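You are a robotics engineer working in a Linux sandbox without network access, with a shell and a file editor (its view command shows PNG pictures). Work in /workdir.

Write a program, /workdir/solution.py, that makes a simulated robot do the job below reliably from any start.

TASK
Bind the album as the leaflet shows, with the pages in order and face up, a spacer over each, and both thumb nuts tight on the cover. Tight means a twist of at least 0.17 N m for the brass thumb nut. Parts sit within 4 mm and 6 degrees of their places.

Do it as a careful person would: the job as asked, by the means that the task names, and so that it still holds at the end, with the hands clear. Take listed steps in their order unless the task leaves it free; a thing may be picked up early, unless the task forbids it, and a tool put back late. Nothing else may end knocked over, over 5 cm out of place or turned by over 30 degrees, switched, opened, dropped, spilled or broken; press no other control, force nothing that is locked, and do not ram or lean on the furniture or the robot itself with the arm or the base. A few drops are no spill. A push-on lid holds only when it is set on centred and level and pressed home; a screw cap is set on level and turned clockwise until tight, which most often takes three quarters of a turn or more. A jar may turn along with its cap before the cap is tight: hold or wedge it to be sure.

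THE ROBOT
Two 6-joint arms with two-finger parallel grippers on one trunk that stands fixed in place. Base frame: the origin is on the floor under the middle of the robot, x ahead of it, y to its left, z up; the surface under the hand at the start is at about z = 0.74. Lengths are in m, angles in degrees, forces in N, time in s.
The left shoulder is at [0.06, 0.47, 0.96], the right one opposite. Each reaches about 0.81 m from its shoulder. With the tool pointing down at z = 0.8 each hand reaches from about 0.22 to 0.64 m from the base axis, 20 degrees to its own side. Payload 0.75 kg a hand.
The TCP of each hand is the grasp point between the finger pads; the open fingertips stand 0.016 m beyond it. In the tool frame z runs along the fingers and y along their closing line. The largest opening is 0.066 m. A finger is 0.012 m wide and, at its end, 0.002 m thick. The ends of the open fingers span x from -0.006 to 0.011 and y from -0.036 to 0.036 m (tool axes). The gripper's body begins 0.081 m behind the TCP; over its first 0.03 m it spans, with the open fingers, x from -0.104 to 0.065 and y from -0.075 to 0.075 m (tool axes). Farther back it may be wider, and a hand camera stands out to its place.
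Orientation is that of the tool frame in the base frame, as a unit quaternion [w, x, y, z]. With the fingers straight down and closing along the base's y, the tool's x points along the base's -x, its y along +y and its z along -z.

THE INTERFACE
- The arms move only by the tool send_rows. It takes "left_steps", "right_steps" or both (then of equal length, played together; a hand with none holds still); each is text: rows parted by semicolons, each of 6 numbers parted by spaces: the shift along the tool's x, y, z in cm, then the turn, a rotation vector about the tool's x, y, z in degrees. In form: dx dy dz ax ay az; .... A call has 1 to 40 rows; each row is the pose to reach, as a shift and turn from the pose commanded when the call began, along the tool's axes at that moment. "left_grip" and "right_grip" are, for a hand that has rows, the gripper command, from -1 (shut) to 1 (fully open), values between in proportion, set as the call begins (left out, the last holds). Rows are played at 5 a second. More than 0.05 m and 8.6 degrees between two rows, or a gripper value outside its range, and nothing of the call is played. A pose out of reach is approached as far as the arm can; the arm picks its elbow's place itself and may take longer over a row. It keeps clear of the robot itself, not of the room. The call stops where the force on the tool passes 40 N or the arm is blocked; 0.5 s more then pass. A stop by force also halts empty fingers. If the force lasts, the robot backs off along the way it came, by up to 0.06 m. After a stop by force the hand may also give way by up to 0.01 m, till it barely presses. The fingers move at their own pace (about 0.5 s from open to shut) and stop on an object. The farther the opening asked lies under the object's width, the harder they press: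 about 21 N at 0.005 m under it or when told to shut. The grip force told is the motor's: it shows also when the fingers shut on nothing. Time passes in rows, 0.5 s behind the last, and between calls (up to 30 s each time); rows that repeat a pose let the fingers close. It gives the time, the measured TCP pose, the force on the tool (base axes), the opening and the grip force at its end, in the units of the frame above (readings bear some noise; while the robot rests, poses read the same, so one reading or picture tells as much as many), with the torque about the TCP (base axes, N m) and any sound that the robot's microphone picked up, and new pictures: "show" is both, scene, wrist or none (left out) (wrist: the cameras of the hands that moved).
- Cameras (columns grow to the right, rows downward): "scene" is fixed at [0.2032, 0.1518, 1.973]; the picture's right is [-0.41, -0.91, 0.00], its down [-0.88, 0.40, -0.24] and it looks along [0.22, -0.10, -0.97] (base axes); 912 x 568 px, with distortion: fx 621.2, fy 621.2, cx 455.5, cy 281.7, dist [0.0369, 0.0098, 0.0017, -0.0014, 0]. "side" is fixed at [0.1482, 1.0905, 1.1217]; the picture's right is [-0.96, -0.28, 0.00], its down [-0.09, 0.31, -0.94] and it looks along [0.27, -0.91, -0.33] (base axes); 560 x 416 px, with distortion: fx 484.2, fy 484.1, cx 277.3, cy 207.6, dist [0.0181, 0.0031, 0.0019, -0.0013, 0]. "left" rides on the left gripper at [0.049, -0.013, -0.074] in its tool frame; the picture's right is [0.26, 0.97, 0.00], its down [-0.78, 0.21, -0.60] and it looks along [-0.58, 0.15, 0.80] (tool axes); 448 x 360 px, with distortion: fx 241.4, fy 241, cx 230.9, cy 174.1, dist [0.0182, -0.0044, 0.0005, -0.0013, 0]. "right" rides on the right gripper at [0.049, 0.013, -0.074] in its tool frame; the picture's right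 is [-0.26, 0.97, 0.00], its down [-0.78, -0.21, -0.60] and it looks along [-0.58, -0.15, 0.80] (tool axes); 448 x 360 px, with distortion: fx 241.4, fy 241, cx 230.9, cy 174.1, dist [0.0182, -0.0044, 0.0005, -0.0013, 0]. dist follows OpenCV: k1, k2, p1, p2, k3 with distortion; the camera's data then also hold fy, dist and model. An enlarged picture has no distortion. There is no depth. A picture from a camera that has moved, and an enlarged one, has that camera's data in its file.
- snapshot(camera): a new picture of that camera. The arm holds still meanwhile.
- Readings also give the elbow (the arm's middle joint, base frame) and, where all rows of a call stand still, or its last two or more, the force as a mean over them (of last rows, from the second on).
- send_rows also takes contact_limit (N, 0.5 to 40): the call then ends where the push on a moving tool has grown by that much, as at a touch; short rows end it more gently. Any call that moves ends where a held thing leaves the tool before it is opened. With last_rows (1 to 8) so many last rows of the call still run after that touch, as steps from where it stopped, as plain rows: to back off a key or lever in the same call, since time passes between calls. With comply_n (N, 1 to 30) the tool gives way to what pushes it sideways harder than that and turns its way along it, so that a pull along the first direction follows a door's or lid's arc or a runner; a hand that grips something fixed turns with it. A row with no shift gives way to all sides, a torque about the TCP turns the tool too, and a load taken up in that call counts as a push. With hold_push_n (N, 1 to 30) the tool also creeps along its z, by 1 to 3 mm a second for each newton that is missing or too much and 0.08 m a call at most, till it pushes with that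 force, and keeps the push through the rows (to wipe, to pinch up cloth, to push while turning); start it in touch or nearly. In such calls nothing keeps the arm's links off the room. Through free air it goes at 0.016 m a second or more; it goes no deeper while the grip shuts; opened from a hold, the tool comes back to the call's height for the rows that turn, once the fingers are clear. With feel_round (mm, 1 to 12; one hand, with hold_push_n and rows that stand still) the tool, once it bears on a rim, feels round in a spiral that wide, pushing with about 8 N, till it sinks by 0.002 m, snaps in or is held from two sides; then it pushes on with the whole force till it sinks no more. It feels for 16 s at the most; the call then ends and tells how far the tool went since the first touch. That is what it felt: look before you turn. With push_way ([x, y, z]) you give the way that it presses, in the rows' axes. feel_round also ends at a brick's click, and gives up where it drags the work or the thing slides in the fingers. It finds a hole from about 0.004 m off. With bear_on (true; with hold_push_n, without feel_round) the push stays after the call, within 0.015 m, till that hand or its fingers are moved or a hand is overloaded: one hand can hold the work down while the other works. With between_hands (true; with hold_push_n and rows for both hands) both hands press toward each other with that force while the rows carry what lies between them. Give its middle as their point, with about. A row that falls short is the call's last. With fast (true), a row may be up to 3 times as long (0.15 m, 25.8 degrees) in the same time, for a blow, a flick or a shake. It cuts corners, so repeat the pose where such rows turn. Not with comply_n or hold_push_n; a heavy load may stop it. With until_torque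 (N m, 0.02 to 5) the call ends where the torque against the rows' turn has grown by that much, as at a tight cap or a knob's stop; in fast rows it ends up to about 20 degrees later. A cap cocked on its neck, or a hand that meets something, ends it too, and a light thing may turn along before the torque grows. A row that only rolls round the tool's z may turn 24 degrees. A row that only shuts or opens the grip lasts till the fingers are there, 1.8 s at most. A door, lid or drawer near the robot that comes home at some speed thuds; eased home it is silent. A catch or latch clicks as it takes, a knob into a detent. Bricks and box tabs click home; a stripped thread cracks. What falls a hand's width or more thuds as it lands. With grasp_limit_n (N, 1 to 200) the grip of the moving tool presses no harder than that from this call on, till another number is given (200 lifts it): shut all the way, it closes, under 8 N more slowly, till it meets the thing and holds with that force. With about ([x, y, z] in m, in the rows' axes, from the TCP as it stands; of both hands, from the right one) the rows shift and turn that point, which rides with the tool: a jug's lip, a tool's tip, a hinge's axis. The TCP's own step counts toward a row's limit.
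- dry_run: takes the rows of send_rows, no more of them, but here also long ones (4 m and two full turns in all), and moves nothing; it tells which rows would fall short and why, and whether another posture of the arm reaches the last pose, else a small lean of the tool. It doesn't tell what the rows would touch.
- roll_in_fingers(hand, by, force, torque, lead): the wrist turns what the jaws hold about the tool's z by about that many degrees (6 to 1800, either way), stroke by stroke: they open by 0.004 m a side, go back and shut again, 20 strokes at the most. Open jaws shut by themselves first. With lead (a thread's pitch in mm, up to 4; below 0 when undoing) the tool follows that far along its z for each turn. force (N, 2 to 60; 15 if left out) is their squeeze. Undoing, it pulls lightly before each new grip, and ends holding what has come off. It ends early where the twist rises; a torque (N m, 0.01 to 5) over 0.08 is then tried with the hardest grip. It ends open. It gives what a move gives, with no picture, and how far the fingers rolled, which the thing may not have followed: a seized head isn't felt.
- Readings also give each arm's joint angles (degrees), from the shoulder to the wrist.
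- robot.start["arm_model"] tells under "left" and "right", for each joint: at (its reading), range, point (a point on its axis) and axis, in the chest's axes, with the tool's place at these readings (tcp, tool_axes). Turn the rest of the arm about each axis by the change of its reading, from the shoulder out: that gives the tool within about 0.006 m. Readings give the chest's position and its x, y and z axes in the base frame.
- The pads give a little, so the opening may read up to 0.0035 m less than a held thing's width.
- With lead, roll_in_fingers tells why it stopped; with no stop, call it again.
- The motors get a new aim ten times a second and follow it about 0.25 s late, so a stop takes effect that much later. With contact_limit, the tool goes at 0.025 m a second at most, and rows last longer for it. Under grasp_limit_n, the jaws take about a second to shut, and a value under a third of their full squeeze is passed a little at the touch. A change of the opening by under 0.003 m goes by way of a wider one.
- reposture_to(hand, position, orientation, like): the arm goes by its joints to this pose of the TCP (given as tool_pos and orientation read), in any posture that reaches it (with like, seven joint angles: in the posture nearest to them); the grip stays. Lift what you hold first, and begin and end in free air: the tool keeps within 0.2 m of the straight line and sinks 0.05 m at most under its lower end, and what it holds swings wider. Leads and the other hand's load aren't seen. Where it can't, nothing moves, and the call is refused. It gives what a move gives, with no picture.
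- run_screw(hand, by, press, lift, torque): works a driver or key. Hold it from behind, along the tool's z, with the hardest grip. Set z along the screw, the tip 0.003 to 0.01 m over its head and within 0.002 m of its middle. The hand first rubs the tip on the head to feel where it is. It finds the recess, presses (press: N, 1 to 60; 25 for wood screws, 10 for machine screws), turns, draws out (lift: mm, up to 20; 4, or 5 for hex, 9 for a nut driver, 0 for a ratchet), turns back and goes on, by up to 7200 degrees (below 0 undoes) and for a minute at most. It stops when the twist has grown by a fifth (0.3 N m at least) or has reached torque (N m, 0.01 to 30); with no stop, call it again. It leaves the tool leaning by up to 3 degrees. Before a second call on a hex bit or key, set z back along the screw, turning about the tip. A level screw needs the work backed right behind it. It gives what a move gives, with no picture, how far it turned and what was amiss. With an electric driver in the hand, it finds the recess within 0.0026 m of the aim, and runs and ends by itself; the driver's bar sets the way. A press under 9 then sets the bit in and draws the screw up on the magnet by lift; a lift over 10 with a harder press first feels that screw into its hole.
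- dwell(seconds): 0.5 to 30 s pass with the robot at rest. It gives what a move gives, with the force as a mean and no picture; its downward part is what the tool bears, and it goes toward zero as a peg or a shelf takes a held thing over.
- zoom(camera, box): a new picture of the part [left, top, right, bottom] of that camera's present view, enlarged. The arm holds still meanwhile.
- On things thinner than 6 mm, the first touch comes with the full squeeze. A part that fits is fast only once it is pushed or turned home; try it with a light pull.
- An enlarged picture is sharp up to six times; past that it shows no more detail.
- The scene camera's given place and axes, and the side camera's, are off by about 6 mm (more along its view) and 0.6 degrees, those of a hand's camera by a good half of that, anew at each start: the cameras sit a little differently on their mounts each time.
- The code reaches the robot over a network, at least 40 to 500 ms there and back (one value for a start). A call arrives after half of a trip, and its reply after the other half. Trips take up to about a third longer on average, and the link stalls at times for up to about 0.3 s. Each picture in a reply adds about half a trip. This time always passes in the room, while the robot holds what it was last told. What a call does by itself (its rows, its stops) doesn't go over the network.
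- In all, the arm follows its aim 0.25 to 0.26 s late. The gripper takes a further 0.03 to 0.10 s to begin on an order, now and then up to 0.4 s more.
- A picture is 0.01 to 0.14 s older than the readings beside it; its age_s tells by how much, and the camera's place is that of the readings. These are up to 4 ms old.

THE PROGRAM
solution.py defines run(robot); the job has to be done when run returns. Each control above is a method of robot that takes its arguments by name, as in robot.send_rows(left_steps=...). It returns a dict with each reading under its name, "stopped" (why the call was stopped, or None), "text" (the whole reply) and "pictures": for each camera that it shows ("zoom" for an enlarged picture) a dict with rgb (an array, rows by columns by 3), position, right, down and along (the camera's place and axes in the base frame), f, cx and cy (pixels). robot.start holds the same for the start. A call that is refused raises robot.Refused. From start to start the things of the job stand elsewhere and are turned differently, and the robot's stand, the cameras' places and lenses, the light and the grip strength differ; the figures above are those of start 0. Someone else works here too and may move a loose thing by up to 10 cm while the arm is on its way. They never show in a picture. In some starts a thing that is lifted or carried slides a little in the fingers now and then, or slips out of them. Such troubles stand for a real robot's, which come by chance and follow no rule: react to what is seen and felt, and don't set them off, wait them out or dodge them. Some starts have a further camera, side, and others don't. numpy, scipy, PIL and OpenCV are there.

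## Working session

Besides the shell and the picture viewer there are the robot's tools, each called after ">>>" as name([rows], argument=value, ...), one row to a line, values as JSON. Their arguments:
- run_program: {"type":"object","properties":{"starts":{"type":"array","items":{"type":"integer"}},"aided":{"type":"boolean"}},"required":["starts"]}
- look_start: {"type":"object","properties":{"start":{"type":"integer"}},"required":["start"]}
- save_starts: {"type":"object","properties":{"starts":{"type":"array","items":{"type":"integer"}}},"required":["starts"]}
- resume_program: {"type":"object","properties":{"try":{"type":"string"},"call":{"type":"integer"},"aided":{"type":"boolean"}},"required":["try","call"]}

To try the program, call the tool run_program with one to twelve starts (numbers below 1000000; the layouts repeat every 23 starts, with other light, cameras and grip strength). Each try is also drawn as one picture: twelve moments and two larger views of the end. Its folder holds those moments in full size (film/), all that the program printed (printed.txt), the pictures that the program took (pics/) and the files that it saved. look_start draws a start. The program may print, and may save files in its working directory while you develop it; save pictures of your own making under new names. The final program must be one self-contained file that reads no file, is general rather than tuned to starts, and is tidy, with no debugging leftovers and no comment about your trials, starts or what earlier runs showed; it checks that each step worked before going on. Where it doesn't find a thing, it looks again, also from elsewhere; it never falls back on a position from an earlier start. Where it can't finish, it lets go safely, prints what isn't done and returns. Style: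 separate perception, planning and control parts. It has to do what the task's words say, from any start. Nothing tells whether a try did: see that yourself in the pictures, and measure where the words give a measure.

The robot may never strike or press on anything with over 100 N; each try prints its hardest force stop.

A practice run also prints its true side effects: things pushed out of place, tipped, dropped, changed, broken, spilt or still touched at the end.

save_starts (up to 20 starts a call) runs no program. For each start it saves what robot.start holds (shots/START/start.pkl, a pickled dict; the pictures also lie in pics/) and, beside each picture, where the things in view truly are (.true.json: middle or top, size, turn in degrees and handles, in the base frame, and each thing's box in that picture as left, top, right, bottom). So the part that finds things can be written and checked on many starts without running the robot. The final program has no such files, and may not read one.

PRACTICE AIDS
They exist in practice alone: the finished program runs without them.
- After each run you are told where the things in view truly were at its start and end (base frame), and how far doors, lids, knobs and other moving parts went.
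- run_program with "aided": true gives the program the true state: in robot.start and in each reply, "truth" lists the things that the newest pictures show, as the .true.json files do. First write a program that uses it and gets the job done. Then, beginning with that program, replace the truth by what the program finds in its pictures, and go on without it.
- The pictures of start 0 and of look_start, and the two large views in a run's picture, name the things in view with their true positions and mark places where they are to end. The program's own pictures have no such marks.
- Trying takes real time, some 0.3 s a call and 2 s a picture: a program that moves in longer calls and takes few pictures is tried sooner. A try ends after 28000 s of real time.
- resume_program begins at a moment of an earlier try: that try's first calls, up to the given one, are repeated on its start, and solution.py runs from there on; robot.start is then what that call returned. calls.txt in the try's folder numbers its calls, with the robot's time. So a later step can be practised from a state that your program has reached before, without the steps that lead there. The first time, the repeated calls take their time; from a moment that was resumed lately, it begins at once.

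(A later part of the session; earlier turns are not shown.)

```bash
cd /workdir/dev; cat src/s0_base.py src/s1_parts.py
```

```text
"""Binds a post album with two arms.

The right arm threads every part on the posts while the left arm's camera
watches from the side. Both arms carry parts to where the right arm can work.
Poses are 4x4 matrices. A hand's pose is that of the point between its
fingertips, with the tool's axes. Lengths are in m, angles in degrees.
"""
import collections
import contextlib
import functools
import itertools

import cv2
import numpy as np
from scipy.fft import irfft2, rfft2
from scipy.ndimage import map_coordinates
from scipy.spatial.transform import Rotation

MM = 0.001
TABLE = 0.74
UP = np.array([0.0, 0.0, 1.0])


class Trouble(Exception):
    """A step did not work."""


# =============================================================================
# Geometry
# =============================================================================

def shift(x=0.0, y=0.0, z=0.0):
    pose = np.eye(4)
    pose[:3, 3] = x, y, z
    return pose


def turn(x=0.0, y=0.0, z=0.0):
    """The pose of a rotation vector."""
    pose = np.eye(4)
    pose[:3, :3] = cv2.Rodrigues(np.radians([x, y, z]))[0]
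    return pose


def flat(x, y, yaw, z=TABLE):
    return shift(x, y, z) @ turn(z=yaw)


def inverse(pose):
    return np.linalg.inv(pose)


def place_of(pose):
    return pose[:3, 3].copy()


def yaw_of(pose):
    return np.degrees(np.arctan2(pose[1, 0] - pose[0, 1], pose[0, 0] + pose[1, 1]))


def lean_of(pose):
    return np.degrees(np.arccos(min(1.0, abs(pose[2, 2]))))


def turn_of(pose):
    return Rotation.from_matrix(pose[:3, :3]).as_rotvec(degrees=True)


def carry(pose, points):
    return np.asarray(points, float) @ pose[:3, :3].T + pose[:3, 3]


def offset(start, end):
    """Shift and rotation vector, in outer axes, that take one pose to another."""
    return np.r_[place_of(end) - place_of(start), turn_of(end @ inverse(start))]


def displaced(pose, by):
    """The pose after an offset."""
    result = turn(*by[3:]) @ pose
    result[:3, 3] = pose[:3, 3] + by[:3]
    return result


def raised(pose, height):
    return shift(z=height) @ pose


def wrapped(angle, period=360.0):
    return (angle + period / 2) % period - period / 2


def length(vectors):
    return np.linalg.norm(vectors, axis=-1)


def unit(vectors):
    return vectors / np.maximum(length(vectors), 1e-12)[..., None]


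def sides_of(points):
    """Outward normals and offsets of the sides of the convex hull round points in a plane."""
    hull = cv2.convexHull(points.astype(np.float32))[:, 0].astype(float)
    sides = unit(np.roll(hull, -1, 0) - hull)
    normals = np.c_[sides[:, 1], -sides[:, 0]]
    return normals, (hull * normals).sum(1)


def distance_to(polygon, points):
    """About how far points lie outside a convex polygon; below 0 inside."""
    normals, offsets = sides_of(polygon)
    return (points[..., :2] @ normals.T - offsets).max(-1)


DOWN = turn(y=180)


# =============================================================================
# The arms' build
# =============================================================================

TIP = shift(0.0026, 0.0, 0.016)


def rolled(hand, angle):
    """A hand's pose after a turn of its last joint."""
    return hand @ inverse(TIP) @ turn(z=angle) @ TIP


class Linkage:
    """Kinematics, sag and friction of one arm."""

    UPPER, CRANK, FORE, HAND = 0.3, 0.06, 0.3, 0.2
    LOWEST = np.array([-110.0, -60.0, 26.0, -75.0, 12.0, -173.0])
    HIGHEST = np.array([110.0, 73.0, 150.0, 75.0, 123.0, 173.0])

    def __init__(self, side):
        self.mirror = -1 if side == "left" else 1
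        self.shoulder = np.array([0.06, -0.47 * self.mirror, 0.96])

    def frames(self, q):
        """The frame at each joint, and the hand's."""
        m = self.mirror
        links = (shift(*self.shoulder) @ turn(z=m * q[0]), turn(y=q[1]),
                 shift(self.CRANK, 0, self.UPPER) @ turn(y=q[2]),
                 shift(z=self.FORE) @ turn(z=m * q[3]), turn(y=q[4]), turn(z=m * q[5]),
                 shift(z=self.HAND) @ TIP)
        return list(itertools.accumulate(links, np.matmul))

    def hand(self, q):
        return self.frames(q)[-1]

    def joints(self, hand):
        """Joint angles for one hand pose or many; too far, the elbow comes out straight."""
        wrist = hand[..., :3, :] @ np.r_[-place_of(TIP) - self.HAND * UP, 1] - self.shoulder
        x, y, z = np.moveaxis(wrist, -1, 0)
        upper, crank = np.hypot(self.CRANK, self.UPPER), np.arctan2(self.CRANK, self.UPPER)
        bend = np.arccos(np.clip((length(wrist) ** 2 - upper ** 2 - self.FORE ** 2) / (2 * upper * self.FORE), -1, 1))
        slope = np.arctan2(np.hypot(x, y), z) + np.arctan2(upper * np.sin(bend), self.FORE + upper * np.cos(bend))
        swing = np.arctan2(y, x)
        across = np.stack([-np.sin(swing), np.cos(swing), 0 * x], -1)
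        along = np.stack([np.cos(swing) * np.sin(slope), np.sin(swing) * np.sin(slope), np.cos(slope)], -1)
        rest = np.stack([np.cross(across, along), across, along], -2) @ hand[..., :3, :3]
        m = self.mirror
        return np.degrees(np.stack([m * swing, slope - bend - crank, bend + crank,
                                    m * np.arctan2(rest[..., 1, 2], rest[..., 0, 2]),
                                    np.arccos(np.clip(rest[..., 2, 2], -1, 1)),
                                    m * np.arctan2(rest[..., 2, 1], -rest[..., 2, 0])], -1))

    def slack(self, q):
        """Degrees to the nearest limit of a joint; below 0 the posture is out of reach."""
        return np.minimum(q - self.LOWEST, self.HIGHEST - q).min(-1)

    def swing(self, start, end, step=0.033):
        """Hand poses, ends included, that swing about the shoulder and keep the wrist within its range."""
        centre = self.shoulder * [1, 1, 0]
        ends = []
        for pose in (start, end):
            x, y, z = place_of(pose) - centre
            ends.append(np.r_[self.joints(pose), np.hypot(x, y), np.arctan2(y, x), z])
        rows = int(length(place_of(end) - place_of(start)) / step) + 1
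        while True:
            poses = [start]
            for between in np.linspace(*ends, rows + 1)[1:-1]:
                pose = self.hand(between[:6])
                radius, bearing, z = between[6:]
                pose[:3, 3] = centre + [radius * np.cos(bearing), radius * np.sin(bearing), z]
                poses.append(pose)
            poses.append(end)
            changes = np.array([offset(a, b) for a, b in zip(poses, poses[1:])])
            excess = max(length(changes[:, :3]).max() / step, length(changes[:, 3:]).max() / 7.3)
            if excess <= 1:
                return poses
            rows = int(rows * excess) + 1

    def axes(self, frames):
        m = self.mirror
        return np.array([m * frames[0][:3, 2], frames[1][:3, 1], frames[2][:3, 1],
                         m * frames[3][:3, 2], frames[4][:3, 1], m * frames[5][:3, 2]])

    def play(self, q):
        """Least and most that each joint comes to rest beyond its aim."""
        frames = self.frames(q)
        shoulder, _, elbow, wrist, _, _, hand = (place_of(frame) for frame in frames)
        fore = (wrist - elbow) + 0.5 * (hand - wrist)
        weights = [0 * UP, elbow - shoulder + 0.6 * fore, fore] + 2 * [hand - wrist] + [0 * UP]
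        load = (self.axes(frames) * np.cross(weights, -UP)).sum(1)
        sag = load * [0, 3.3, 1.6, 3.3, 3.0, 0]
        friction = [0.27, 0.2, 0.3, 0.15, 0.12, 0.29] + abs(load) * [0, 1.45, 0.6, 0.5, 0.5, 0]
        return sag - friction, sag + friction

    def lead_for(self, q, force):
        """How far the joints' aims must lead for an upright hand to press straight down with a force in N."""
        frames = self.frames(q)
        levers = [place_of(frames[-1]) - place_of(frame) for frame in frames[:6]]
        return (self.axes(frames) * np.cross(levers, -force * UP)).sum(1) * [0, 0.29, 0.27, 0, 0, 0]


# =============================================================================
# The parts
# =============================================================================

def box(x0, x1, y0, y1):
    return np.array([[x0, y0], [x1, y0], [x1, y1], [x0, y1]], float)


def ring(x, y, radii, corners=20, phase=0.0):
    """A polygon round a point; several radii take turns."""
    angles = np.radians(phase) + np.arange(corners) * 2 * np.pi / corners
    return [x, y] + np.resize(radii, corners)[:, None] * np.c_[np.cos(angles), np.sin(angles)]


class Outline:
    """Points along a part's edges. Corners are given in mm."""

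    def __init__(self):
        self.rows = np.zeros((0, 9))
        self.rods = []

    def edge(self, start, end, spacing, side=(0, 0, 0)):
        """A straight edge; with a side, it shows only from that side."""
        start, end = np.array(start, float), np.array(end, float)
        count = max(1, int(length(end - start) / spacing))
        points = start + np.outer((np.arange(count) + 0.5) / count, end - start)
        rest = np.tile(np.r_[unit(end - start), side], (count, 1))
        self.rows = np.r_[self.rows, np.c_[points * MM, rest]]
        return self

    def loop(self, corners, z, spacing=2.5, side=0):
        """A level polygon whose edges count from outside (side 1), from inside (-1) or always."""
        for a, b in zip(corners, np.roll(corners, -1, 0)):
            self.edge([*a, z], [*b, z], spacing, side * np.array([b[1] - a[1], a[0] - b[0], 0]))
        return self

    def rod(self, x, y, radius, heights):
        """An upright cylinder, whose flanks depend on the point of view."""
        self.rods.append((np.array([[x, y, z] for z in heights]) * MM, radius * MM))
        return self

    def seen_from(self, eye):
        points, tangents, sides = np.split(self.rows, 3, axis=1)
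        facing = ((eye - points) * sides).sum(1) >= 0
        for axis, radius in self.rods:
            flank = radius * unit(np.cross(eye - axis[0], UP))
            points = np.r_[points, axis + flank, axis - flank]
            tangents = np.r_[tangents, np.tile(UP, (2 * len(axis), 1))]
            facing = np.r_[facing, np.ones(2 * len(axis), bool)]
        return points, tangents, facing


class Kind:
    """What one kind of part looks like and where it is gripped.

    A part's frame lies on its underside, midway between its holes, with x
    away from the spine. Lengths are given in mm and kept in m.
    """

    def __init__(self, name, body, thickness, height, paint, grips, period=360):
        self.name, self.period, self.paints = name, period, [paint]
        self.body = body * MM
        self.thickness, self.height = thickness * MM, height * MM
        self.grips = [(np.array(point) * MM, way, width * MM) for point, way, width in grips]
        self.middle = np.r_[(self.body.min(0) + self.body.max(0)) / 2, 0.0]
        self.radius = length(self.body - self.middle[:2]).max()
        self.outline = Outline().loop(body, thickness, side=0 if thickness > 5 else -1).loop(body, 0, side=1)

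    def with_holes(self):
        for y in POSTS:
            self.outline.loop(ring(0, y, 3.1, 12), self.thickness / MM)
        return self


POSTS = (-32, 32)
POST_TOP = 73 * MM
MAT, WOOD, BLUE, DARK = (66, 65, 63), (212, 178, 125), (55, 73, 103), (25, 22, 20)


def page(name, colour, photo, tab, ornament, ways):
    body = np.r_[box(-14, 138, -54, 54)[:2], box(138, 151, tab - 9, tab + 9), box(-14, 138, -54, 54)[2:]]
    paint = [(body, colour), (box(12.5, 62.5, -33, 41), (235, 232, 225)), (box(14.5, 60.5, -31, 4), photo[0]),
             (box(14.5, 60.5, 4, 39), photo[1]), (ornament, WOOD)]
    grips = [((86 + out * np.cos(np.radians(way)), out * np.sin(np.radians(way)), 2), way, width)
             for way, width, out in ways]
    kind = Kind(name + " page", body, 2, 11, paint, grips).with_holes()
    kind.outline.loop(ornament, 11)
    return kind


HOUSE = np.array([[71, -15], [101, -15], [101, 5], [86, 18], [71, 5]], float)
PAGES = [
    page("orange", (238, 142, 58), ((70, 50, 80), (170, 100, 85)), -41, ring(86, 0, 16, 32),
         [(way, 32, 0) for way in range(0, 180, 20)]),
    page("green", (90, 160, 86), ((85, 115, 65), (185, 195, 210)), -20, HOUSE, [(0, 30, 0), (90, 33, 1.5)]),
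    page("purple", (150, 92, 178), ((45, 40, 42), (55, 45, 48)), 0, ring(86, 0, (19, 11.5), 10, 90),
         [(way, 33, 2.5) for way in range(18, 360, 72)]),
    page("yellow", (240, 218, 75), ((130, 180, 170), (140, 180, 220)), 20, ring(86, 0, 18, 6),
         [(way, 31, 0) for way in (30, 90, 150)]),
    page("pink", (238, 155, 172), ((90, 125, 65), (180, 190, 205)), 41, ring(86, 0, (18, 16, 13, 16), 24),
         [(way, 31, 0) for way in (30, 90, 150)]),
]

BOARD, PLAQUE, LINING = box(-15.7, 139.7, -55.7, 55.7), box(44, 106, -17, 17), box(15, 135, -50, 50)
STRIPS = box(23, 134, 32, 44.5), box(23, 134, -44.5, -32)
COVER = Kind("cover", BOARD, 5, 14, [(BOARD, BLUE), (PLAQUE, WOOD)] + [(s, (230, 140, 165)) for s in STRIPS],
             [((66, 0, 5), 90, 34)]).with_holes()
COVER.outline.loop(PLAQUE, 14).loop(STRIPS[0], 5).loop(STRIPS[1], 5)

BACK = Kind("back", BOARD, 5, 73, [(BOARD, BLUE), (LINING, (228, 215, 180))],
            [((0, y, 22), way, 5) for y in POSTS for way in range(-60, 61, 20)])
BACK.outline.loop(LINING, 5)
for post in POSTS:
    BACK.outline.rod(0, post, 2.5, range(8, 64, 4))

BAR = box(-11, 11, -54, 54)
SPACER = Kind("spacer", BAR, 9, 9, [(BAR, (175, 140, 98))] + [(ring(0, y, 3.1), DARK) for y in POSTS],
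              [((0, y, 0), way, (22 + 12 * abs(np.sin(np.radians(way)))) / np.cos(np.radians(way)))
               for y in (0, -30, 30) for way in (0, -20, 20, -38, 38, -50, 50)], period=180).with_holes()
for corner in BAR:
    SPACER.outline.edge([*corner, 0.5], [*corner, 8.5], 1.0, [corner[0], 0, 0])

DISC, BORE = ring(0, 0, 12, 32), ring(0, 0, 2.65, 16)
NUT = Kind("nut", DISC, 12, 12, [(DISC, (135, 102, 42)), (BORE, DARK)],
           [((0, 0, 2), way, 24) for way in range(0, 180, 15)], period=0)
NUT.paints.append([(DISC, (255, 240, 150)), (BORE, (70, 55, 25))])
NUT.outline = Outline().loop(DISC, 12, 1.0).loop(DISC, 3, 1.0, side=1).loop(BORE, 12)

STACK = [kind for sheet in PAGES for kind in (sheet, SPACER)] + [COVER]
KIT = [BACK] + STACK + [NUT, NUT]


def level_of(count):
    """The height of the stack with so many parts on the back."""
    return BACK.thickness + sum(kind.thickness for kind in STACK[:count])


def album_outline(count, whole):
    """The edges of the back and its posts under so many parts; if whole, also those of the parts."""
    outline = Outline().loop(BOARD, 4.7, 1.5, side=-1).loop(BOARD, 0.3, 1.5, side=1)
    for y in POSTS:
        outline.rod(0, y, 2.38, np.arange(level_of(count) / MM + 1.5, 72.5, 0.6))
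        outline.loop(ring(0, y, 2.2, 12), 72.8, side=-1)
    if count == 0:
        outline.loop(LINING, 5)
    for index, kind in enumerate(STACK[:count] if whole else []):
        outline.rows = np.r_[outline.rows, kind.outline.rows + np.eye(9)[2] * level_of(index)]
    return outline


def block(kind, pose, margin):
    """The box that a part fills, grown by a margin in mm."""
    low, high = kind.body.min(0) / MM, kind.body.max(0) / MM
    return pose, (*low - margin, -margin), (*high + margin, kind.thickness / MM + margin)


def finger_outline(opening):
    """The edges of both fingers that stand out in the hand's own camera."""
    outline = Outline()
    for side in (1, -1):
        tip = np.array([0.0, side * opening / 2 / MM, 0.0])
        inner, outer = np.array([-0.349, 0.095 * side, -1]), np.array([0.202, 0.431 * side, -1])
        heel, toe = tip + [-4.85, 0, 0], tip + [4.95, 1.93 * side, 0]
        outline.edge(tip + [-3, 0, 0], tip + [3, 0, 0], 0.6)
        outline.edge(heel + 2 * inner, heel + 20 * inner, 1.0).edge(toe + 2 * outer, toe + 14 * outer, 0.8)
    return outline


def finger_corners(opening, side):
    """Corners round one finger, in the hand's frame."""
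    corners = np.array([[6, -1, 1], [-6, -1, 1], [6, 3, 1], [-6, 3, 1], [12, 9, -16], [-19, 2, -38],
                        [12, 45, -30], [0, 60, -45], [-25, 50, -60], [-29, 4, -62]])
    return (corners * MM + [0, opening / 2, 0]) * [1, side, 1]
```

```bash
cd /workdir/dev; cat src/s2_vision.py
```

```text
# =============================================================================
# Perception: cameras and the mat's grid
# =============================================================================

GRID = 0.0254


class View:
    """One picture, with its lens and the camera's pose."""

    def __init__(self, picture, pose=None):
        self.rgb = picture["rgb"].astype(np.float32)
        self.focal = np.array([picture["f"], picture.get("fy", picture["f"])])
        self.centre = np.array([picture["cx"], picture["cy"]])
        self.dist = np.array(picture.get("dist", np.zeros(5)), float)
        self.size = np.array(self.rgb.shape[1::-1])
        self.pose = pose
        if pose is None:
            left, _, right = np.linalg.svd(np.c_[picture["right"], picture["down"], picture["along"]])
            self.pose = shift(*picture["position"])
            self.pose[:3, :3] = left @ right
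        self.hidden = np.zeros(self.rgb.shape[:2], np.uint8)
        self.blocks = []
        self.levelled = False

    @property
    def eye(self):
        return place_of(self.pose)

    def project(self, points):
        local = (np.asarray(points) - self.eye) @ self.pose[:3, :3]
        x, y = (np.clip(local[..., i] / np.maximum(local[..., 2], 1e-3), -2, 2) for i in (0, 1))
        k1, k2, p1, p2, _ = self.dist
        r2 = x * x + y * y
        scale = 1 + k1 * r2 + k2 * r2 * r2
        return self.centre + self.focal * np.stack([x * scale + 2 * p1 * x * y + p2 * (r2 + 2 * x * x),
                                                    y * scale + 2 * p2 * x * y + p1 * (r2 + 2 * y * y)], -1)

    def rays(self, pixels):
        """Lines of sight in the camera's own axes."""
        normal = ((np.asarray(pixels, float) - self.centre) / self.focal).reshape(-1, 1, 2)
        straight = cv2.undistortPoints(normal, np.eye(3), self.dist).reshape(-1, 2)
        return np.c_[straight, np.ones(len(straight))]

    def sees(self, pixels, margin=2):
        inside = ((pixels >= margin) & (pixels <= self.size - 1 - margin)).all(-1)
        at = np.clip(np.round(pixels), 0, self.size - 1).astype(int)
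        return inside & (self.hidden[at[..., 1], at[..., 0]] == 0)

    def hide(self, points):
        """Marks the outline of some points as blocked from view."""
        cv2.fillConvexPoly(self.hidden, cv2.convexHull(self.project(points).astype(np.int32)), 1)

    def behind_blocks(self, points):
        """Which points lie behind one of the blocks, boxes given as (pose, corner, corner) in mm."""
        behind = np.zeros(len(points), bool)
        for pose, *corners in self.blocks:
            start = carry(inverse(pose), points)
            way = carry(inverse(pose), self.eye) - start
            crossings = (np.array(corners)[:, None] * MM - start) / np.where(abs(way) < 1e-9, 1e-9, way)
            behind |= np.maximum(crossings.min(0).max(1), 0) < crossings.max(0).min(1)
        return behind

    def from_above(self, centre, half, pitch, z):
        """A level plane seen from above (columns along x), and what of it is in sight."""
        xs, ys = (np.arange(-n, n + 1) * pitch for n in np.ceil(np.asarray(half) / pitch))
        x, y = np.meshgrid(centre[0] + xs, centre[1] + ys)
        pixels = self.project(np.stack([x, y, np.full_like(x, z)], -1)).astype(np.float32)
        blur = max(0.3, 0.4 * pitch * self.focal[0] / length(self.eye - [*centre[:2], z]))
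        image = cv2.remap(cv2.GaussianBlur(self.rgb, (0, 0), blur), pixels, None, cv2.INTER_LINEAR)
        return image, self.sees(pixels), np.array([x[0, 0], y[0, 0]])


def sample(image, pixels):
    return map_coordinates(image, [pixels[..., 1], pixels[..., 0]], order=1, mode="nearest")


def peak_offset(before, at, after):
    return np.clip(0.5 * (before - after) / np.minimum(before - 2 * at + after, -1e-9), -1, 1)


def thin_lines(view):
    """Pixels, normals and strengths of faint bright lines on a plain grey ground."""
    grey = view.rgb.mean(2)
    level = np.log(grey + 8)
    y, x = np.mgrid[-10:11, -10:11]
    angles = np.arange(16) * np.pi / 16
    responses = []
    for angle in angles:
        across = (x * np.cos(angle) + y * np.sin(angle)) / 1.1
        bell = np.exp(-across ** 2 / 2 - (y * np.cos(angle) - x * np.sin(angle)) ** 2 / 32)
        kernel = (1 - across ** 2) * bell
        kernel -= bell * kernel.sum() / bell.sum()
        responses.append(cv2.filter2D(level, -1, (2 * kernel / abs(kernel).sum()).astype(np.float32)))
    responses = np.array(responses)
    best = responses.max(0)
    smooth = cv2.GaussianBlur(level, (0, 0), 1.0)
    colour = cv2.GaussianBlur(view.rgb, (0, 0), 1.5)
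    window = np.ones((9, 9))
    plain = ((np.ptp(colour, axis=2) < 0.3 * (colour.max(2) + 8)) & (grey < 170) & (view.hidden == 0)
             & (cv2.dilate(smooth, window) - cv2.erode(smooth, window) < 0.42))
    plain[:5] = plain[-5:] = plain[:, :5] = plain[:, -5:] = False
    noise = 1.48 * np.median(abs(responses[::4][:, plain])) if plain.any() else 1.0
    rows, columns = np.nonzero(plain & (best > max(3.2 * noise, 0.012)))
    index, strength = responses[:, rows, columns].argmax(0), best[rows, columns]
    angle = (index + peak_offset(responses[index - 1, rows, columns], strength,
                                 responses[(index + 1) % 16, rows, columns])) * np.pi / 16
    pixels, normals = np.c_[columns, rows], np.c_[np.cos(angle), np.sin(angle)]
    before, after = sample(best, pixels - normals), sample(best, pixels + normals)
    step = abs(sample(smooth, pixels - 3 * normals) - sample(smooth, pixels + 3 * normals))
    keep = (strength > before) & (strength > after) & (step < 1.2 * strength)
    pixels = pixels + normals * peak_offset(before, strength, after)[:, None]
    return pixels[keep], normals[keep], np.minimum(strength[keep], 0.08)


def pose_from_grid(view):
    """The camera's true turn and height from the mat's grid, or None if too little shows."""
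    pixels, normals, weight = thin_lines(view)
    if len(pixels) < 200:
        return None
    rays = view.rays(pixels)
    axes = view.pose[:3, :3]
    steep = unit(rays) @ axes[2] < -0.3
    rays, normals, weight = rays[steep], normals[steep], weight[steep]
    planes = unit(np.cross(rays, np.c_[-normals[:, 1], normals[:, 0], 0 * weight]))
    for spread in np.repeat([0.15, 0.1, 0.06, 0.04, 0.04], 3):
        turned = planes @ axes.T
        across = (abs(turned[:, 0]) <= abs(turned[:, 1])).astype(int)
        along = np.eye(3)[1 - across]
        miss = (turned * along).sum(1)
        step = solve(np.cross(turned, along), -miss, weight / (1 + (miss / spread) ** 2) ** 2, 1e-3)
        axes = turn(*np.degrees(step))[:3, :3] @ axes
    good = abs(miss) < 0.12
    rays, across, weight = rays[good], across[good], weight[good]
    sight, normal = rays @ axes.T, np.eye(3)[across]
    slope = -(sight * normal).sum(1) / sight[:, 2]
    spots = sight[:, :2] / sight[:, 2:] * (view.eye[2] - TABLE)
    away = length(spots - np.median(spots[sight[:, 2] <= np.median(sight[:, 2])], axis=0))
    near = weight / (1 + (away / 0.15) ** 4)
    heights = view.eye[2] - TABLE + np.arange(-0.02, 0.02, 0.0005)
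    comb = (near * np.exp(2j * np.pi * np.outer(heights, slope) / GRID)) @ normal[:, :2]
    best = abs(comb).sum(1).argmax()
    eye = np.r_[-np.angle(comb[best]) / (2 * np.pi) * GRID, heights[best]]
    for spread, extent in np.repeat([(3, 0.15), (2, 0.2), (1.5, 0.3), (1, 0.5), (0.6, 1), (0.5, 1)], 2, axis=0):
        sight = rays @ axes.T
        ahead = (sight * normal).sum(1)
        line = np.round((eye[across] - ahead * eye[2] / sight[:, 2]) / GRID) * GRID
        plane = normal * eye[2] + np.outer(line - eye[across], UP)
        scale = view.focal[0] / length((plane @ axes)[:, :2])
        miss = (plane * sight).sum(1) * scale
        slopes = np.c_[np.cross(sight, plane), -sight[:, 2:] * normal[:, :2], ahead] * scale[:, None]
        step = solve(slopes, -miss, weight / (1 + (away / extent) ** 4) / (1 + (miss / spread) ** 2) ** 2, 1.0)
        axes, eye = turn(*np.degrees(step[:3]))[:3, :3] @ axes, eye + step[3:]
    close = abs(miss) < 0.6
    view.grid_info = (int(close.sum()), round(close.mean(), 2), np.bincount(across[close], minlength=2))  # DEV
    if close.mean() < 0.5 or np.bincount(across[close], minlength=2).min() < 60:
        return None
    pose = shift(*view.eye[:2], TABLE + eye[2])
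    pose[:3, :3] = axes
    return pose


def solve(slopes, values, weights, damping):
    """Weighted least squares."""
    normal = slopes.T @ (slopes * weights[:, None]) + damping * np.eye(slopes.shape[1])
    return np.linalg.solve(normal, slopes.T @ (weights * values))


# =============================================================================
# Perception: fitting outlines to edges
# =============================================================================

def trace(view, outline, pose):
    """The outline's points in sight: places, pixels and normals in the picture."""
    points, tangents, facing = outline.seen_from(carry(inverse(pose), view.eye))
    points, tangents = carry(pose, points), tangents @ pose[:3, :3].T
    pixels = view.project(points)
    along = unit(view.project(points + 0.1 * MM * tangents) - pixels)
    keep = facing & view.sees(pixels) & ~view.behind_blocks(points)
    return points[keep], pixels[keep], np.c_[along[:, 1], -along[:, 0]][keep]


def edge_profiles(image, pixels, normals, steps):
    """How fast the colour changes along each normal, and how distinct that is, from 0 to 1."""
    tangents = np.c_[-normals[:, 1], normals[:, 0]]
    reach = np.r_[steps[0] - (steps[1] - steps[0]), steps, steps[-1] + (steps[1] - steps[0])]
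    lines = pixels[:, None] + normals[:, None] * reach[:, None]
    colour = sum(cv2.remap(image, (lines + side * tangents[:, None]).astype(np.float32), None,
                           cv2.INTER_CUBIC, borderMode=cv2.BORDER_REPLICATE) for side in (-1.5, 0, 1.5)) / 3
    change = length(colour[:, 2:] - colour[:, :-2]) / (2 * (steps[1] - steps[0]))
    return change, change / (change + 0.04 * (colour[:, 1:-1].mean(2) + 40))


def seek_outline(view, outline, pose, reach):
    """Shifts an outline, by up to three reaches along x, y and z, to where it meets most edges."""
    points, pixels, normals = trace(view, outline, pose)
    if len(points) < 12:
        return pose
    slopes = np.stack([((view.project(points + way * MM) - pixels) * normals).sum(1) / MM for way in np.eye(3)])
    pitch = 1.5 / abs(slopes).max(1)
    shifts = np.stack(np.meshgrid(*(step * np.arange(-(far // step), far // step + 1)
                                    for far, step in zip(reach, pitch))), -1).reshape(-1, 3)
    limit = int(np.dot(reach, abs(slopes)).max()) + 2
    _, sharp = edge_profiles(cv2.GaussianBlur(view.rgb, (0, 0), 1.2), pixels, normals, np.arange(-limit, limit + 1.0))
    score = sum(profile[np.round(shifts @ slope).astype(int) + limit] for profile, slope in zip(sharp, slopes.T))
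    return shift(*shifts[(score / len(points) - 0.03 * (length(shifts) / max(reach)) ** 2).argmax()]) @ pose


def fit_outline(view, outline, pose, doubt, reaches=(6, 4, 2.5, 1.5, 1.5)):
    """Lays an outline on the picture's edges.

    doubt is how far the pose given may be off (three shifts, three turns).
    Gives the pose and the share of the outline that lies on an edge.
    """
    image = cv2.GaussianBlur(view.rgb, (0, 0), 0.8)
    start, doubt, share = pose, np.asarray(doubt, float), 0.0
    for reach in reaches:
        points, pixels, normals = trace(view, outline, pose)
        if len(points) < 12:
            return start, 0.0
        steps = np.arange(-2 * reach, 2 * reach + 0.1, 0.5)
        change, sharp = edge_profiles(image, pixels, normals, steps)
        peaks = np.zeros_like(sharp)
        peaks[:, 1:-1] = sharp[:, 1:-1] * (change[:, 1:-1] >= np.maximum(change[:, :-2], change[:, 2:]))
        at = np.clip((peaks ** 2 * np.exp(-(steps / reach) ** 2 / 2)).argmax(1), 1, len(steps) - 2)
        each = np.arange(len(at))
        found = steps[at] + 0.5 * peak_offset(change[each, at - 1], change[each, at], change[each, at + 1])
        strength = peaks[each, at]
        local = carry(inverse(pose), points)
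        slopes = np.stack([((view.project(carry(displaced(pose, 1e-3 * way), local)) - pixels)
                            * normals).sum(1) * 1e3 for way in np.diag(doubt)], 1)
        rows, pull = np.r_[slopes, np.eye(6)], offset(pose, start) / doubt
        miss = found
        for spread in (2 * reach, reach, reach / 2, reach / 3):
            weight = 2 * strength ** 2 / (1 + (miss / spread) ** 2) ** 2
            step = solve(rows, np.r_[found, pull], np.r_[weight, np.ones(6)], 0.0)
            miss = found - slopes @ step
        pose = displaced(pose, step * doubt)
        share = np.mean((abs(miss) < 1.0) & (strength > 0.3))
    return pose, share
```

```bash
cd /workdir/dev; cat src/s3_find.py src/s3x_sight.py
```

```text
# =============================================================================
# Perception: finding parts
# =============================================================================

class Thing:
    """A part and where it lies."""

    def __init__(self, kind, pose, score=1.0):
        self.kind, self.pose, self.score = kind, pose, score
        self.top = kind.thickness
        self.held = False

    @property
    def middle(self):
        return carry(self.pose, self.kind.middle)

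    @property
    def footprint(self):
        return carry(self.pose, np.c_[self.kind.body, 0 * self.kind.body[:, 0]])[:, :2]


def features(rgb):
    """Brightness and two colour differences, on a log scale."""
    r, g, b = np.moveaxis(np.log(np.asarray(rgb, np.float32) + 20), -1, 0)
    return np.stack([(r + g + b) / 3, 1.6 * (r - g), 1.1 * (b - g)])


def template(kind, paint, yaw, pitch):
    """A part from above with a rim of mat, and the mask of both."""
    half = int((kind.radius + 8 * MM) / pitch) + 1
    fine = 3
    size = (2 * half + 1) * fine
    image, mask = np.full((size, size, 3), MAT, np.uint8), np.zeros((size, size), np.uint8)
    axes = turn(z=yaw)[:2, :2]

    def corners(polygon):
        return [np.round(((polygon - kind.middle[:2]) @ axes.T / pitch * fine + size // 2) * 8).astype(np.int32)]

    for polygon, colour in paint:
        cv2.fillPoly(image, corners(polygon * MM), colour, cv2.LINE_AA, 3)
    cv2.fillPoly(mask, corners(kind.body), 255, shift=3)
    cv2.polylines(mask, corners(kind.body), True, 255, int(14 * MM / pitch * fine), shift=3)
    image, mask = (cv2.resize(a, None, fx=1 / fine, fy=1 / fine, interpolation=cv2.INTER_AREA) for a in (image, mask))
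    return features(cv2.GaussianBlur(image, (0, 0), 0.5)), mask.astype(np.float32) / 255


def search(view, kind, centre, half, yaws=None, count=1, z=TABLE):
    """The best matches of a kind whose middle lies in a box round a centre, best first."""
    pitch = min(4 * MM, kind.radius / 8, np.ptp(kind.body, axis=0).min() / 8)
    if yaws is None:
        yaws = np.arange(0, max(kind.period, 1), 7.5)
    border = int((kind.radius + 8 * MM) / pitch) + 1
    image, seen, corner = view.from_above(centre, np.asarray(half) + border * pitch, pitch, z + kind.thickness)
    shape = [cv2.getOptimalDFTSize(n) for n in seen.shape]
    rows, columns = (n - 2 * border for n in seen.shape)
    picture = features(image)
    picture = (picture - features(MAT)[:, None, None]) * seen
    spectra = rfft2(np.r_[picture, [(picture ** 2).sum(0), seen]].astype(np.float32), shape)
    best, best_yaw = np.full((rows, columns), -1.0), np.zeros((rows, columns))
    for yaw, paint in itertools.product(yaws, kind.paints):
        model, mask = template(kind, paint, yaw, pitch)
        model = model - features(MAT)[:, None, None]
        own = rfft2(np.r_[model * mask, [(model ** 2).sum(0) * mask, mask]], shape).conj()
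        sums = irfft2(np.r_[spectra * own[4], own[:4] * spectra[4], [(spectra[:3] * own[:3]).sum(0)]],
                      shape)[:, :rows, :columns]
        area = np.maximum(sums[4], 1.0)
        spread = np.maximum(sums[3] - (sums[:3] ** 2).sum(0) / area, 0) + 0.01 * area
        own_spread = np.maximum(sums[8] - (sums[5:8] ** 2).sum(0) / area, 0) + 0.01 * area
        match = (sums[9] - (sums[:3] * sums[5:8]).sum(0) / area) / np.sqrt(spread * own_spread)
        match -= 0.12 * length(np.moveaxis(sums[:3] - sums[5:8], 0, -1) * [0.5, 1, 1]) / area
        match *= np.minimum(1, area / mask.sum() / 0.6)
        best_yaw[match > best] = yaw
        best = np.maximum(best, match)
    found = []
    for _ in range(count):
        row, column = np.unravel_index(best.argmax(), best.shape)
        middle = corner + pitch * (np.array([column, row]) + border)
        found.append(Thing(kind, flat(*middle, best_yaw[row, column], z) @ shift(*-kind.middle), best[row, column]))
        body = (found[-1].footprint - corner) / pitch - border
        cv2.fillPoly(best, [np.round(body).astype(np.int32)], -1.0)
    return found


def overlap(first, second):
    """The share of the smaller of two footprints that the other covers."""
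    hulls = [cv2.convexHull(thing.footprint.astype(np.float32) / MM) for thing in (first, second)]
    return cv2.intersectConvexConvex(*hulls)[0] / min(map(cv2.contourArea, hulls))


class Table:
    """The mat's extent and the leaflet's stand, from a picture of the whole table."""

    PITCH, DEPTH, WIDTH = 4 * MM, 0.66, 1.26

    def __init__(self, view):
        image, seen, corner = view.from_above((0.55, 0.0), (0.45, 0.85), self.PITCH, TABLE)
        look = features(image)
        xs, ys = (corner[i] + self.PITCH * np.arange(seen.shape[1 - i]) for i in (0, 1))
        inner = np.outer(abs(ys) < 0.45, abs(xs - 0.52) < 0.18) & seen
        dim = inner & (look[0] < np.percentile(look[0][inner], 60))
        look -= np.median(look[:, dim], axis=1)[:, None, None]
        grey = seen & (np.hypot(look[1], look[2]) < 0.25)
        mat = grey & (look[0] < 0.6)

        def rim(band, axis):
            return (mat & band).sum(axis) < 0.1 * (seen & band).sum(axis) - 0.5

        self.near = xs[rim((abs(ys) < 0.45)[:, None], 0) & (xs < 0.45)].max(initial=0.19)
        sides = rim((xs > self.near + 0.02) & (xs < self.near + self.DEPTH - 0.02), 1)
        right, left = ys[sides & (ys < -0.35)].max(initial=-1), ys[sides & (ys > 0.35)].min(initial=1)
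        middle = np.mean([y for y, found in ((right + self.WIDTH / 2, right > -1), (left - self.WIDTH / 2, left < 1))
                          if found] or [0])
        self.right, self.left = max(right, middle - self.WIDTH / 2), min(left, middle + self.WIDTH / 2)
        far_half = np.outer((ys > self.right + 0.02) & (ys < self.left - 0.02),
                            (xs > self.near + 0.25) & (xs < self.near + self.DEPTH - 0.03))
        white = (far_half & grey & (look[0] > 0.7)).astype(np.uint8)
        blob = max(cv2.findContours(white, cv2.RETR_EXTERNAL, cv2.CHAIN_APPROX_SIMPLE)[0], key=cv2.contourArea)
        filled = cv2.drawContours(0 * white, [blob], 0, 1, cv2.FILLED)
        sheet = cv2.findNonZero(cv2.morphologyEx(filled, cv2.MORPH_OPEN, np.ones((3, 3))))
        self.leaflet = cv2.convexHull(sheet)[:, 0] * self.PITCH + corner

    def holds(self, points, margin=0.0):
        x, y = points[..., 0], points[..., 1]
        return ((x > self.near + margin) & (x < self.near + self.DEPTH - margin)
                & (y > self.right + margin) & (y < self.left - margin))


def survey(view, table, wanted, known, ghosts=(), region=None):
    """Looks for parts all over the table or in a region, except where known things or proven ghosts lie."""
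    centre, half = region or ((table.near + 0.29, (table.left + table.right) / 2), (0.31, table.WIDTH / 2))
    candidates = [thing for kind in dict.fromkeys(wanted)
                  for thing in search(view, kind, centre, half, count=KIT.count(kind) * 3 + 1)]
    wanted, found = list(wanted), []
    for thing in sorted(candidates, key=lambda thing: -thing.score - 2 * thing.kind.radius):
        if (thing.kind in wanted and thing.score > 0.5 and distance_to(table.leaflet, thing.middle) > 0
                and table.holds(thing.middle, -0.012 if thing.kind is NUT else 0.005)
                and all(overlap(thing, other) < 0.5 for other in found + known)
                and sum(ghost.kind is thing.kind and overlap(thing, ghost) > 0.6 for ghost in ghosts) < 2):
            thing.pose = fit_outline(view, thing.kind.outline, thing.pose, LYING, (2, 1.5, 1))[0]
            wanted.remove(thing.kind)
            found.append(thing)
    return found


LYING = (4 * MM, 4 * MM, 0.3 * MM, 0.2, 0.2, 4.0)
UNSURE = (4 * MM, 4 * MM, 3 * MM, 2.0, 2.0, 4.0)


def camera_mount(view, opening):
    """Where a hand's camera truly sits, from a view, in the hand's frame, of its fingers."""
    outline = finger_outline(opening)
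    _, pixels, normals = trace(view, outline, np.eye(4))
    dark = cv2.GaussianBlur(np.minimum(view.rgb.max(2), 110), (0, 0), 2)
    points = outline.rows[:, :3]
    steps = np.arange(-12, 12.1, 0.75) * MM
    shifts = np.array(list(itertools.product(steps, steps, steps[::4])))
    pixels = view.project(points + shifts[:, None])
    contrast = abs(sample(dark, pixels + 3 * normals) - sample(dark, pixels - 3 * normals)).sum(1)
    fingers, share = fit_outline(view, outline, shift(*shifts[contrast.argmax()]), [3 * MM] * 3 + [0.15] * 3)
    return inverse(fingers) @ view.pose, share


# =============================================================================
# Perception: close views of single parts
# =============================================================================

def best_of(fits):
    """The best of some pairs of a pose and its quality."""
    return max(fits, key=lambda fit: fit[1])


def spot(view, thing, spread):
    """Finds a lying thing near its pose, else farther off and turned any way; gives its pose and a quality."""
    kind, z = thing.kind, thing.pose[2, 3]

    def refined(guess, half):
        yaws = yaw_of(guess.pose) + (np.arange(-9, 10, 3) if kind.period else np.zeros(1))
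        match = search(view, kind, guess.middle, (half, half), yaws, z=z)[0]
        pose, share = fit_outline(view, kind.outline, match.pose, LYING if view.levelled else UNSURE, (4, 2.5, 1.5, 1.5))
        return pose, match.score + share

    best = refined(thing, spread)
    if best[1] < 1.45:
        best = best_of([best, refined(search(view, kind, thing.middle, (0.08, 0.08), z=z)[0], 0.008)])
    return best


def sight_album(view, guess, count, reach):
    """Finds the album by all its edges, then the posts finely; gives its pose and the share of edges met."""
    others = view.blocks

    def stack_at(pose):
        view.blocks = others + [block(kind, pose @ shift(z=level_of(index)), -0.3)
                                for index, kind in enumerate(STACK[:count])]
        return pose

    whole, core = album_outline(count, True), album_outline(count, False)
    lean = 0.15 if view.levelled else 1.0
    pose = seek_outline(view, whole, stack_at(flat(*guess[:2, 3], yaw_of(guess))), (reach, reach, 0))
    pose, share = fit_outline(view, whole, stack_at(pose), (2 * MM, 2 * MM, lean * 3 * MM, lean, lean, 2), (4, 2.5, 1.5))
    pose, _ = fit_outline(view, core, stack_at(pose), [0.3 * MM] * 3 + [0.05, 0.05, 0.2], (2, 1.5, 1.5))
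    view.blocks = others
    return pose, share


def sight_part(view, kind, guess, reach, held):
    """Finds a part at the posts, which may have tipped or slid in the fingers; these hide some of it."""
    x = kind.grips[0][0][0] / MM
    view.blocks = [(guess, (x - 25, -20, kind.thickness / MM + 0.5), (x + 25, 20, 90))] if held else []
    lean = 0.3 if kind is SPACER else 1.5
    doubt = (3 * MM, 3 * MM, 3 * MM, lean, lean, 1.5)

    def fitted(pose, far):
        if far:
            pose = seek_outline(view, kind.outline, pose, (far, far, far / 2))
        pose, share = fit_outline(view, kind.outline, pose, doubt, (5, 3, 2, 1.5, 1.5))
        return pose, share - np.clip(length(offset(guess, pose)[:3]) / MM - 2, 0, 5) / 60

    fits = [fitted(guess, 0), fitted(guess, reach)]
    if best_of(fits)[1] < 0.9:
        fits += [fitted(guess @ shift(x * MM) @ turn(y=tip) @ shift(-x * MM), 6 * MM) for tip in (-4, 0, 3, 6, 10)]
    if best_of(fits)[1] < 0.75 and held:
        fits += [fitted(guess @ turn(x=roll), 25 * MM) for roll in (-5, 0, 5)]
    if best_of(fits)[1] < 0.93:
        fits += [fitted(pose, far) for pose, _ in sorted(fits, key=lambda fit: -fit[1])[:4] for far in (0, 5 * MM)]
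    return best_of(fits)


def sight_cover(view, guess, anew):
    """Finds the cover on the stack; if anew, it may have shifted and turned far."""
    guesses, reach = [guess], 8 * MM if anew else 4 * MM
    if anew:
        yaws = yaw_of(guess) + np.arange(-60, 61, 3)
        guesses.append(search(view, COVER, carry(guess, COVER.middle), (0.08, 0.08), yaws, z=guess[2, 3])[0].pose)
    doubt = (3 * MM, 3 * MM, 1.5 * MM if anew else 0.4 * MM, 0.4, 0.4, 2)
    poses = [seek_outline(view, COVER.outline, pose, (reach, reach, reach / 4)) for pose in guesses]
    return best_of(fit_outline(view, COVER.outline, pose, doubt, (4, 2.5, 1.5, 1.5)) for pose in poses)


def sight_post(view, foot):
    """Finds the end of a post that stands out of the cover."""
    end = Outline().rod(0, 0, 2.38, np.arange(66.5, 72.5, 0.5)).loop(ring(0, 0, 2.2, 12), 72.8, side=-1)
    return fit_outline(view, end, foot, (MM, MM, 0.01 * MM, 0.01, 0.01, 0.01), (4, 2.5, 1.5, 1.5))


def sight_nut(view, guess, reach, rise):
    """Finds a nut whose lean is known and whose height is known to about a rise."""
    pose = seek_outline(view, NUT.outline, guess, (reach, reach, rise))
    return fit_outline(view, NUT.outline, pose, (3 * MM, 3 * MM, rise / 2, 0.05, 0.05, 0.01), (4, 2.5, 1.5, 1.5))
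```

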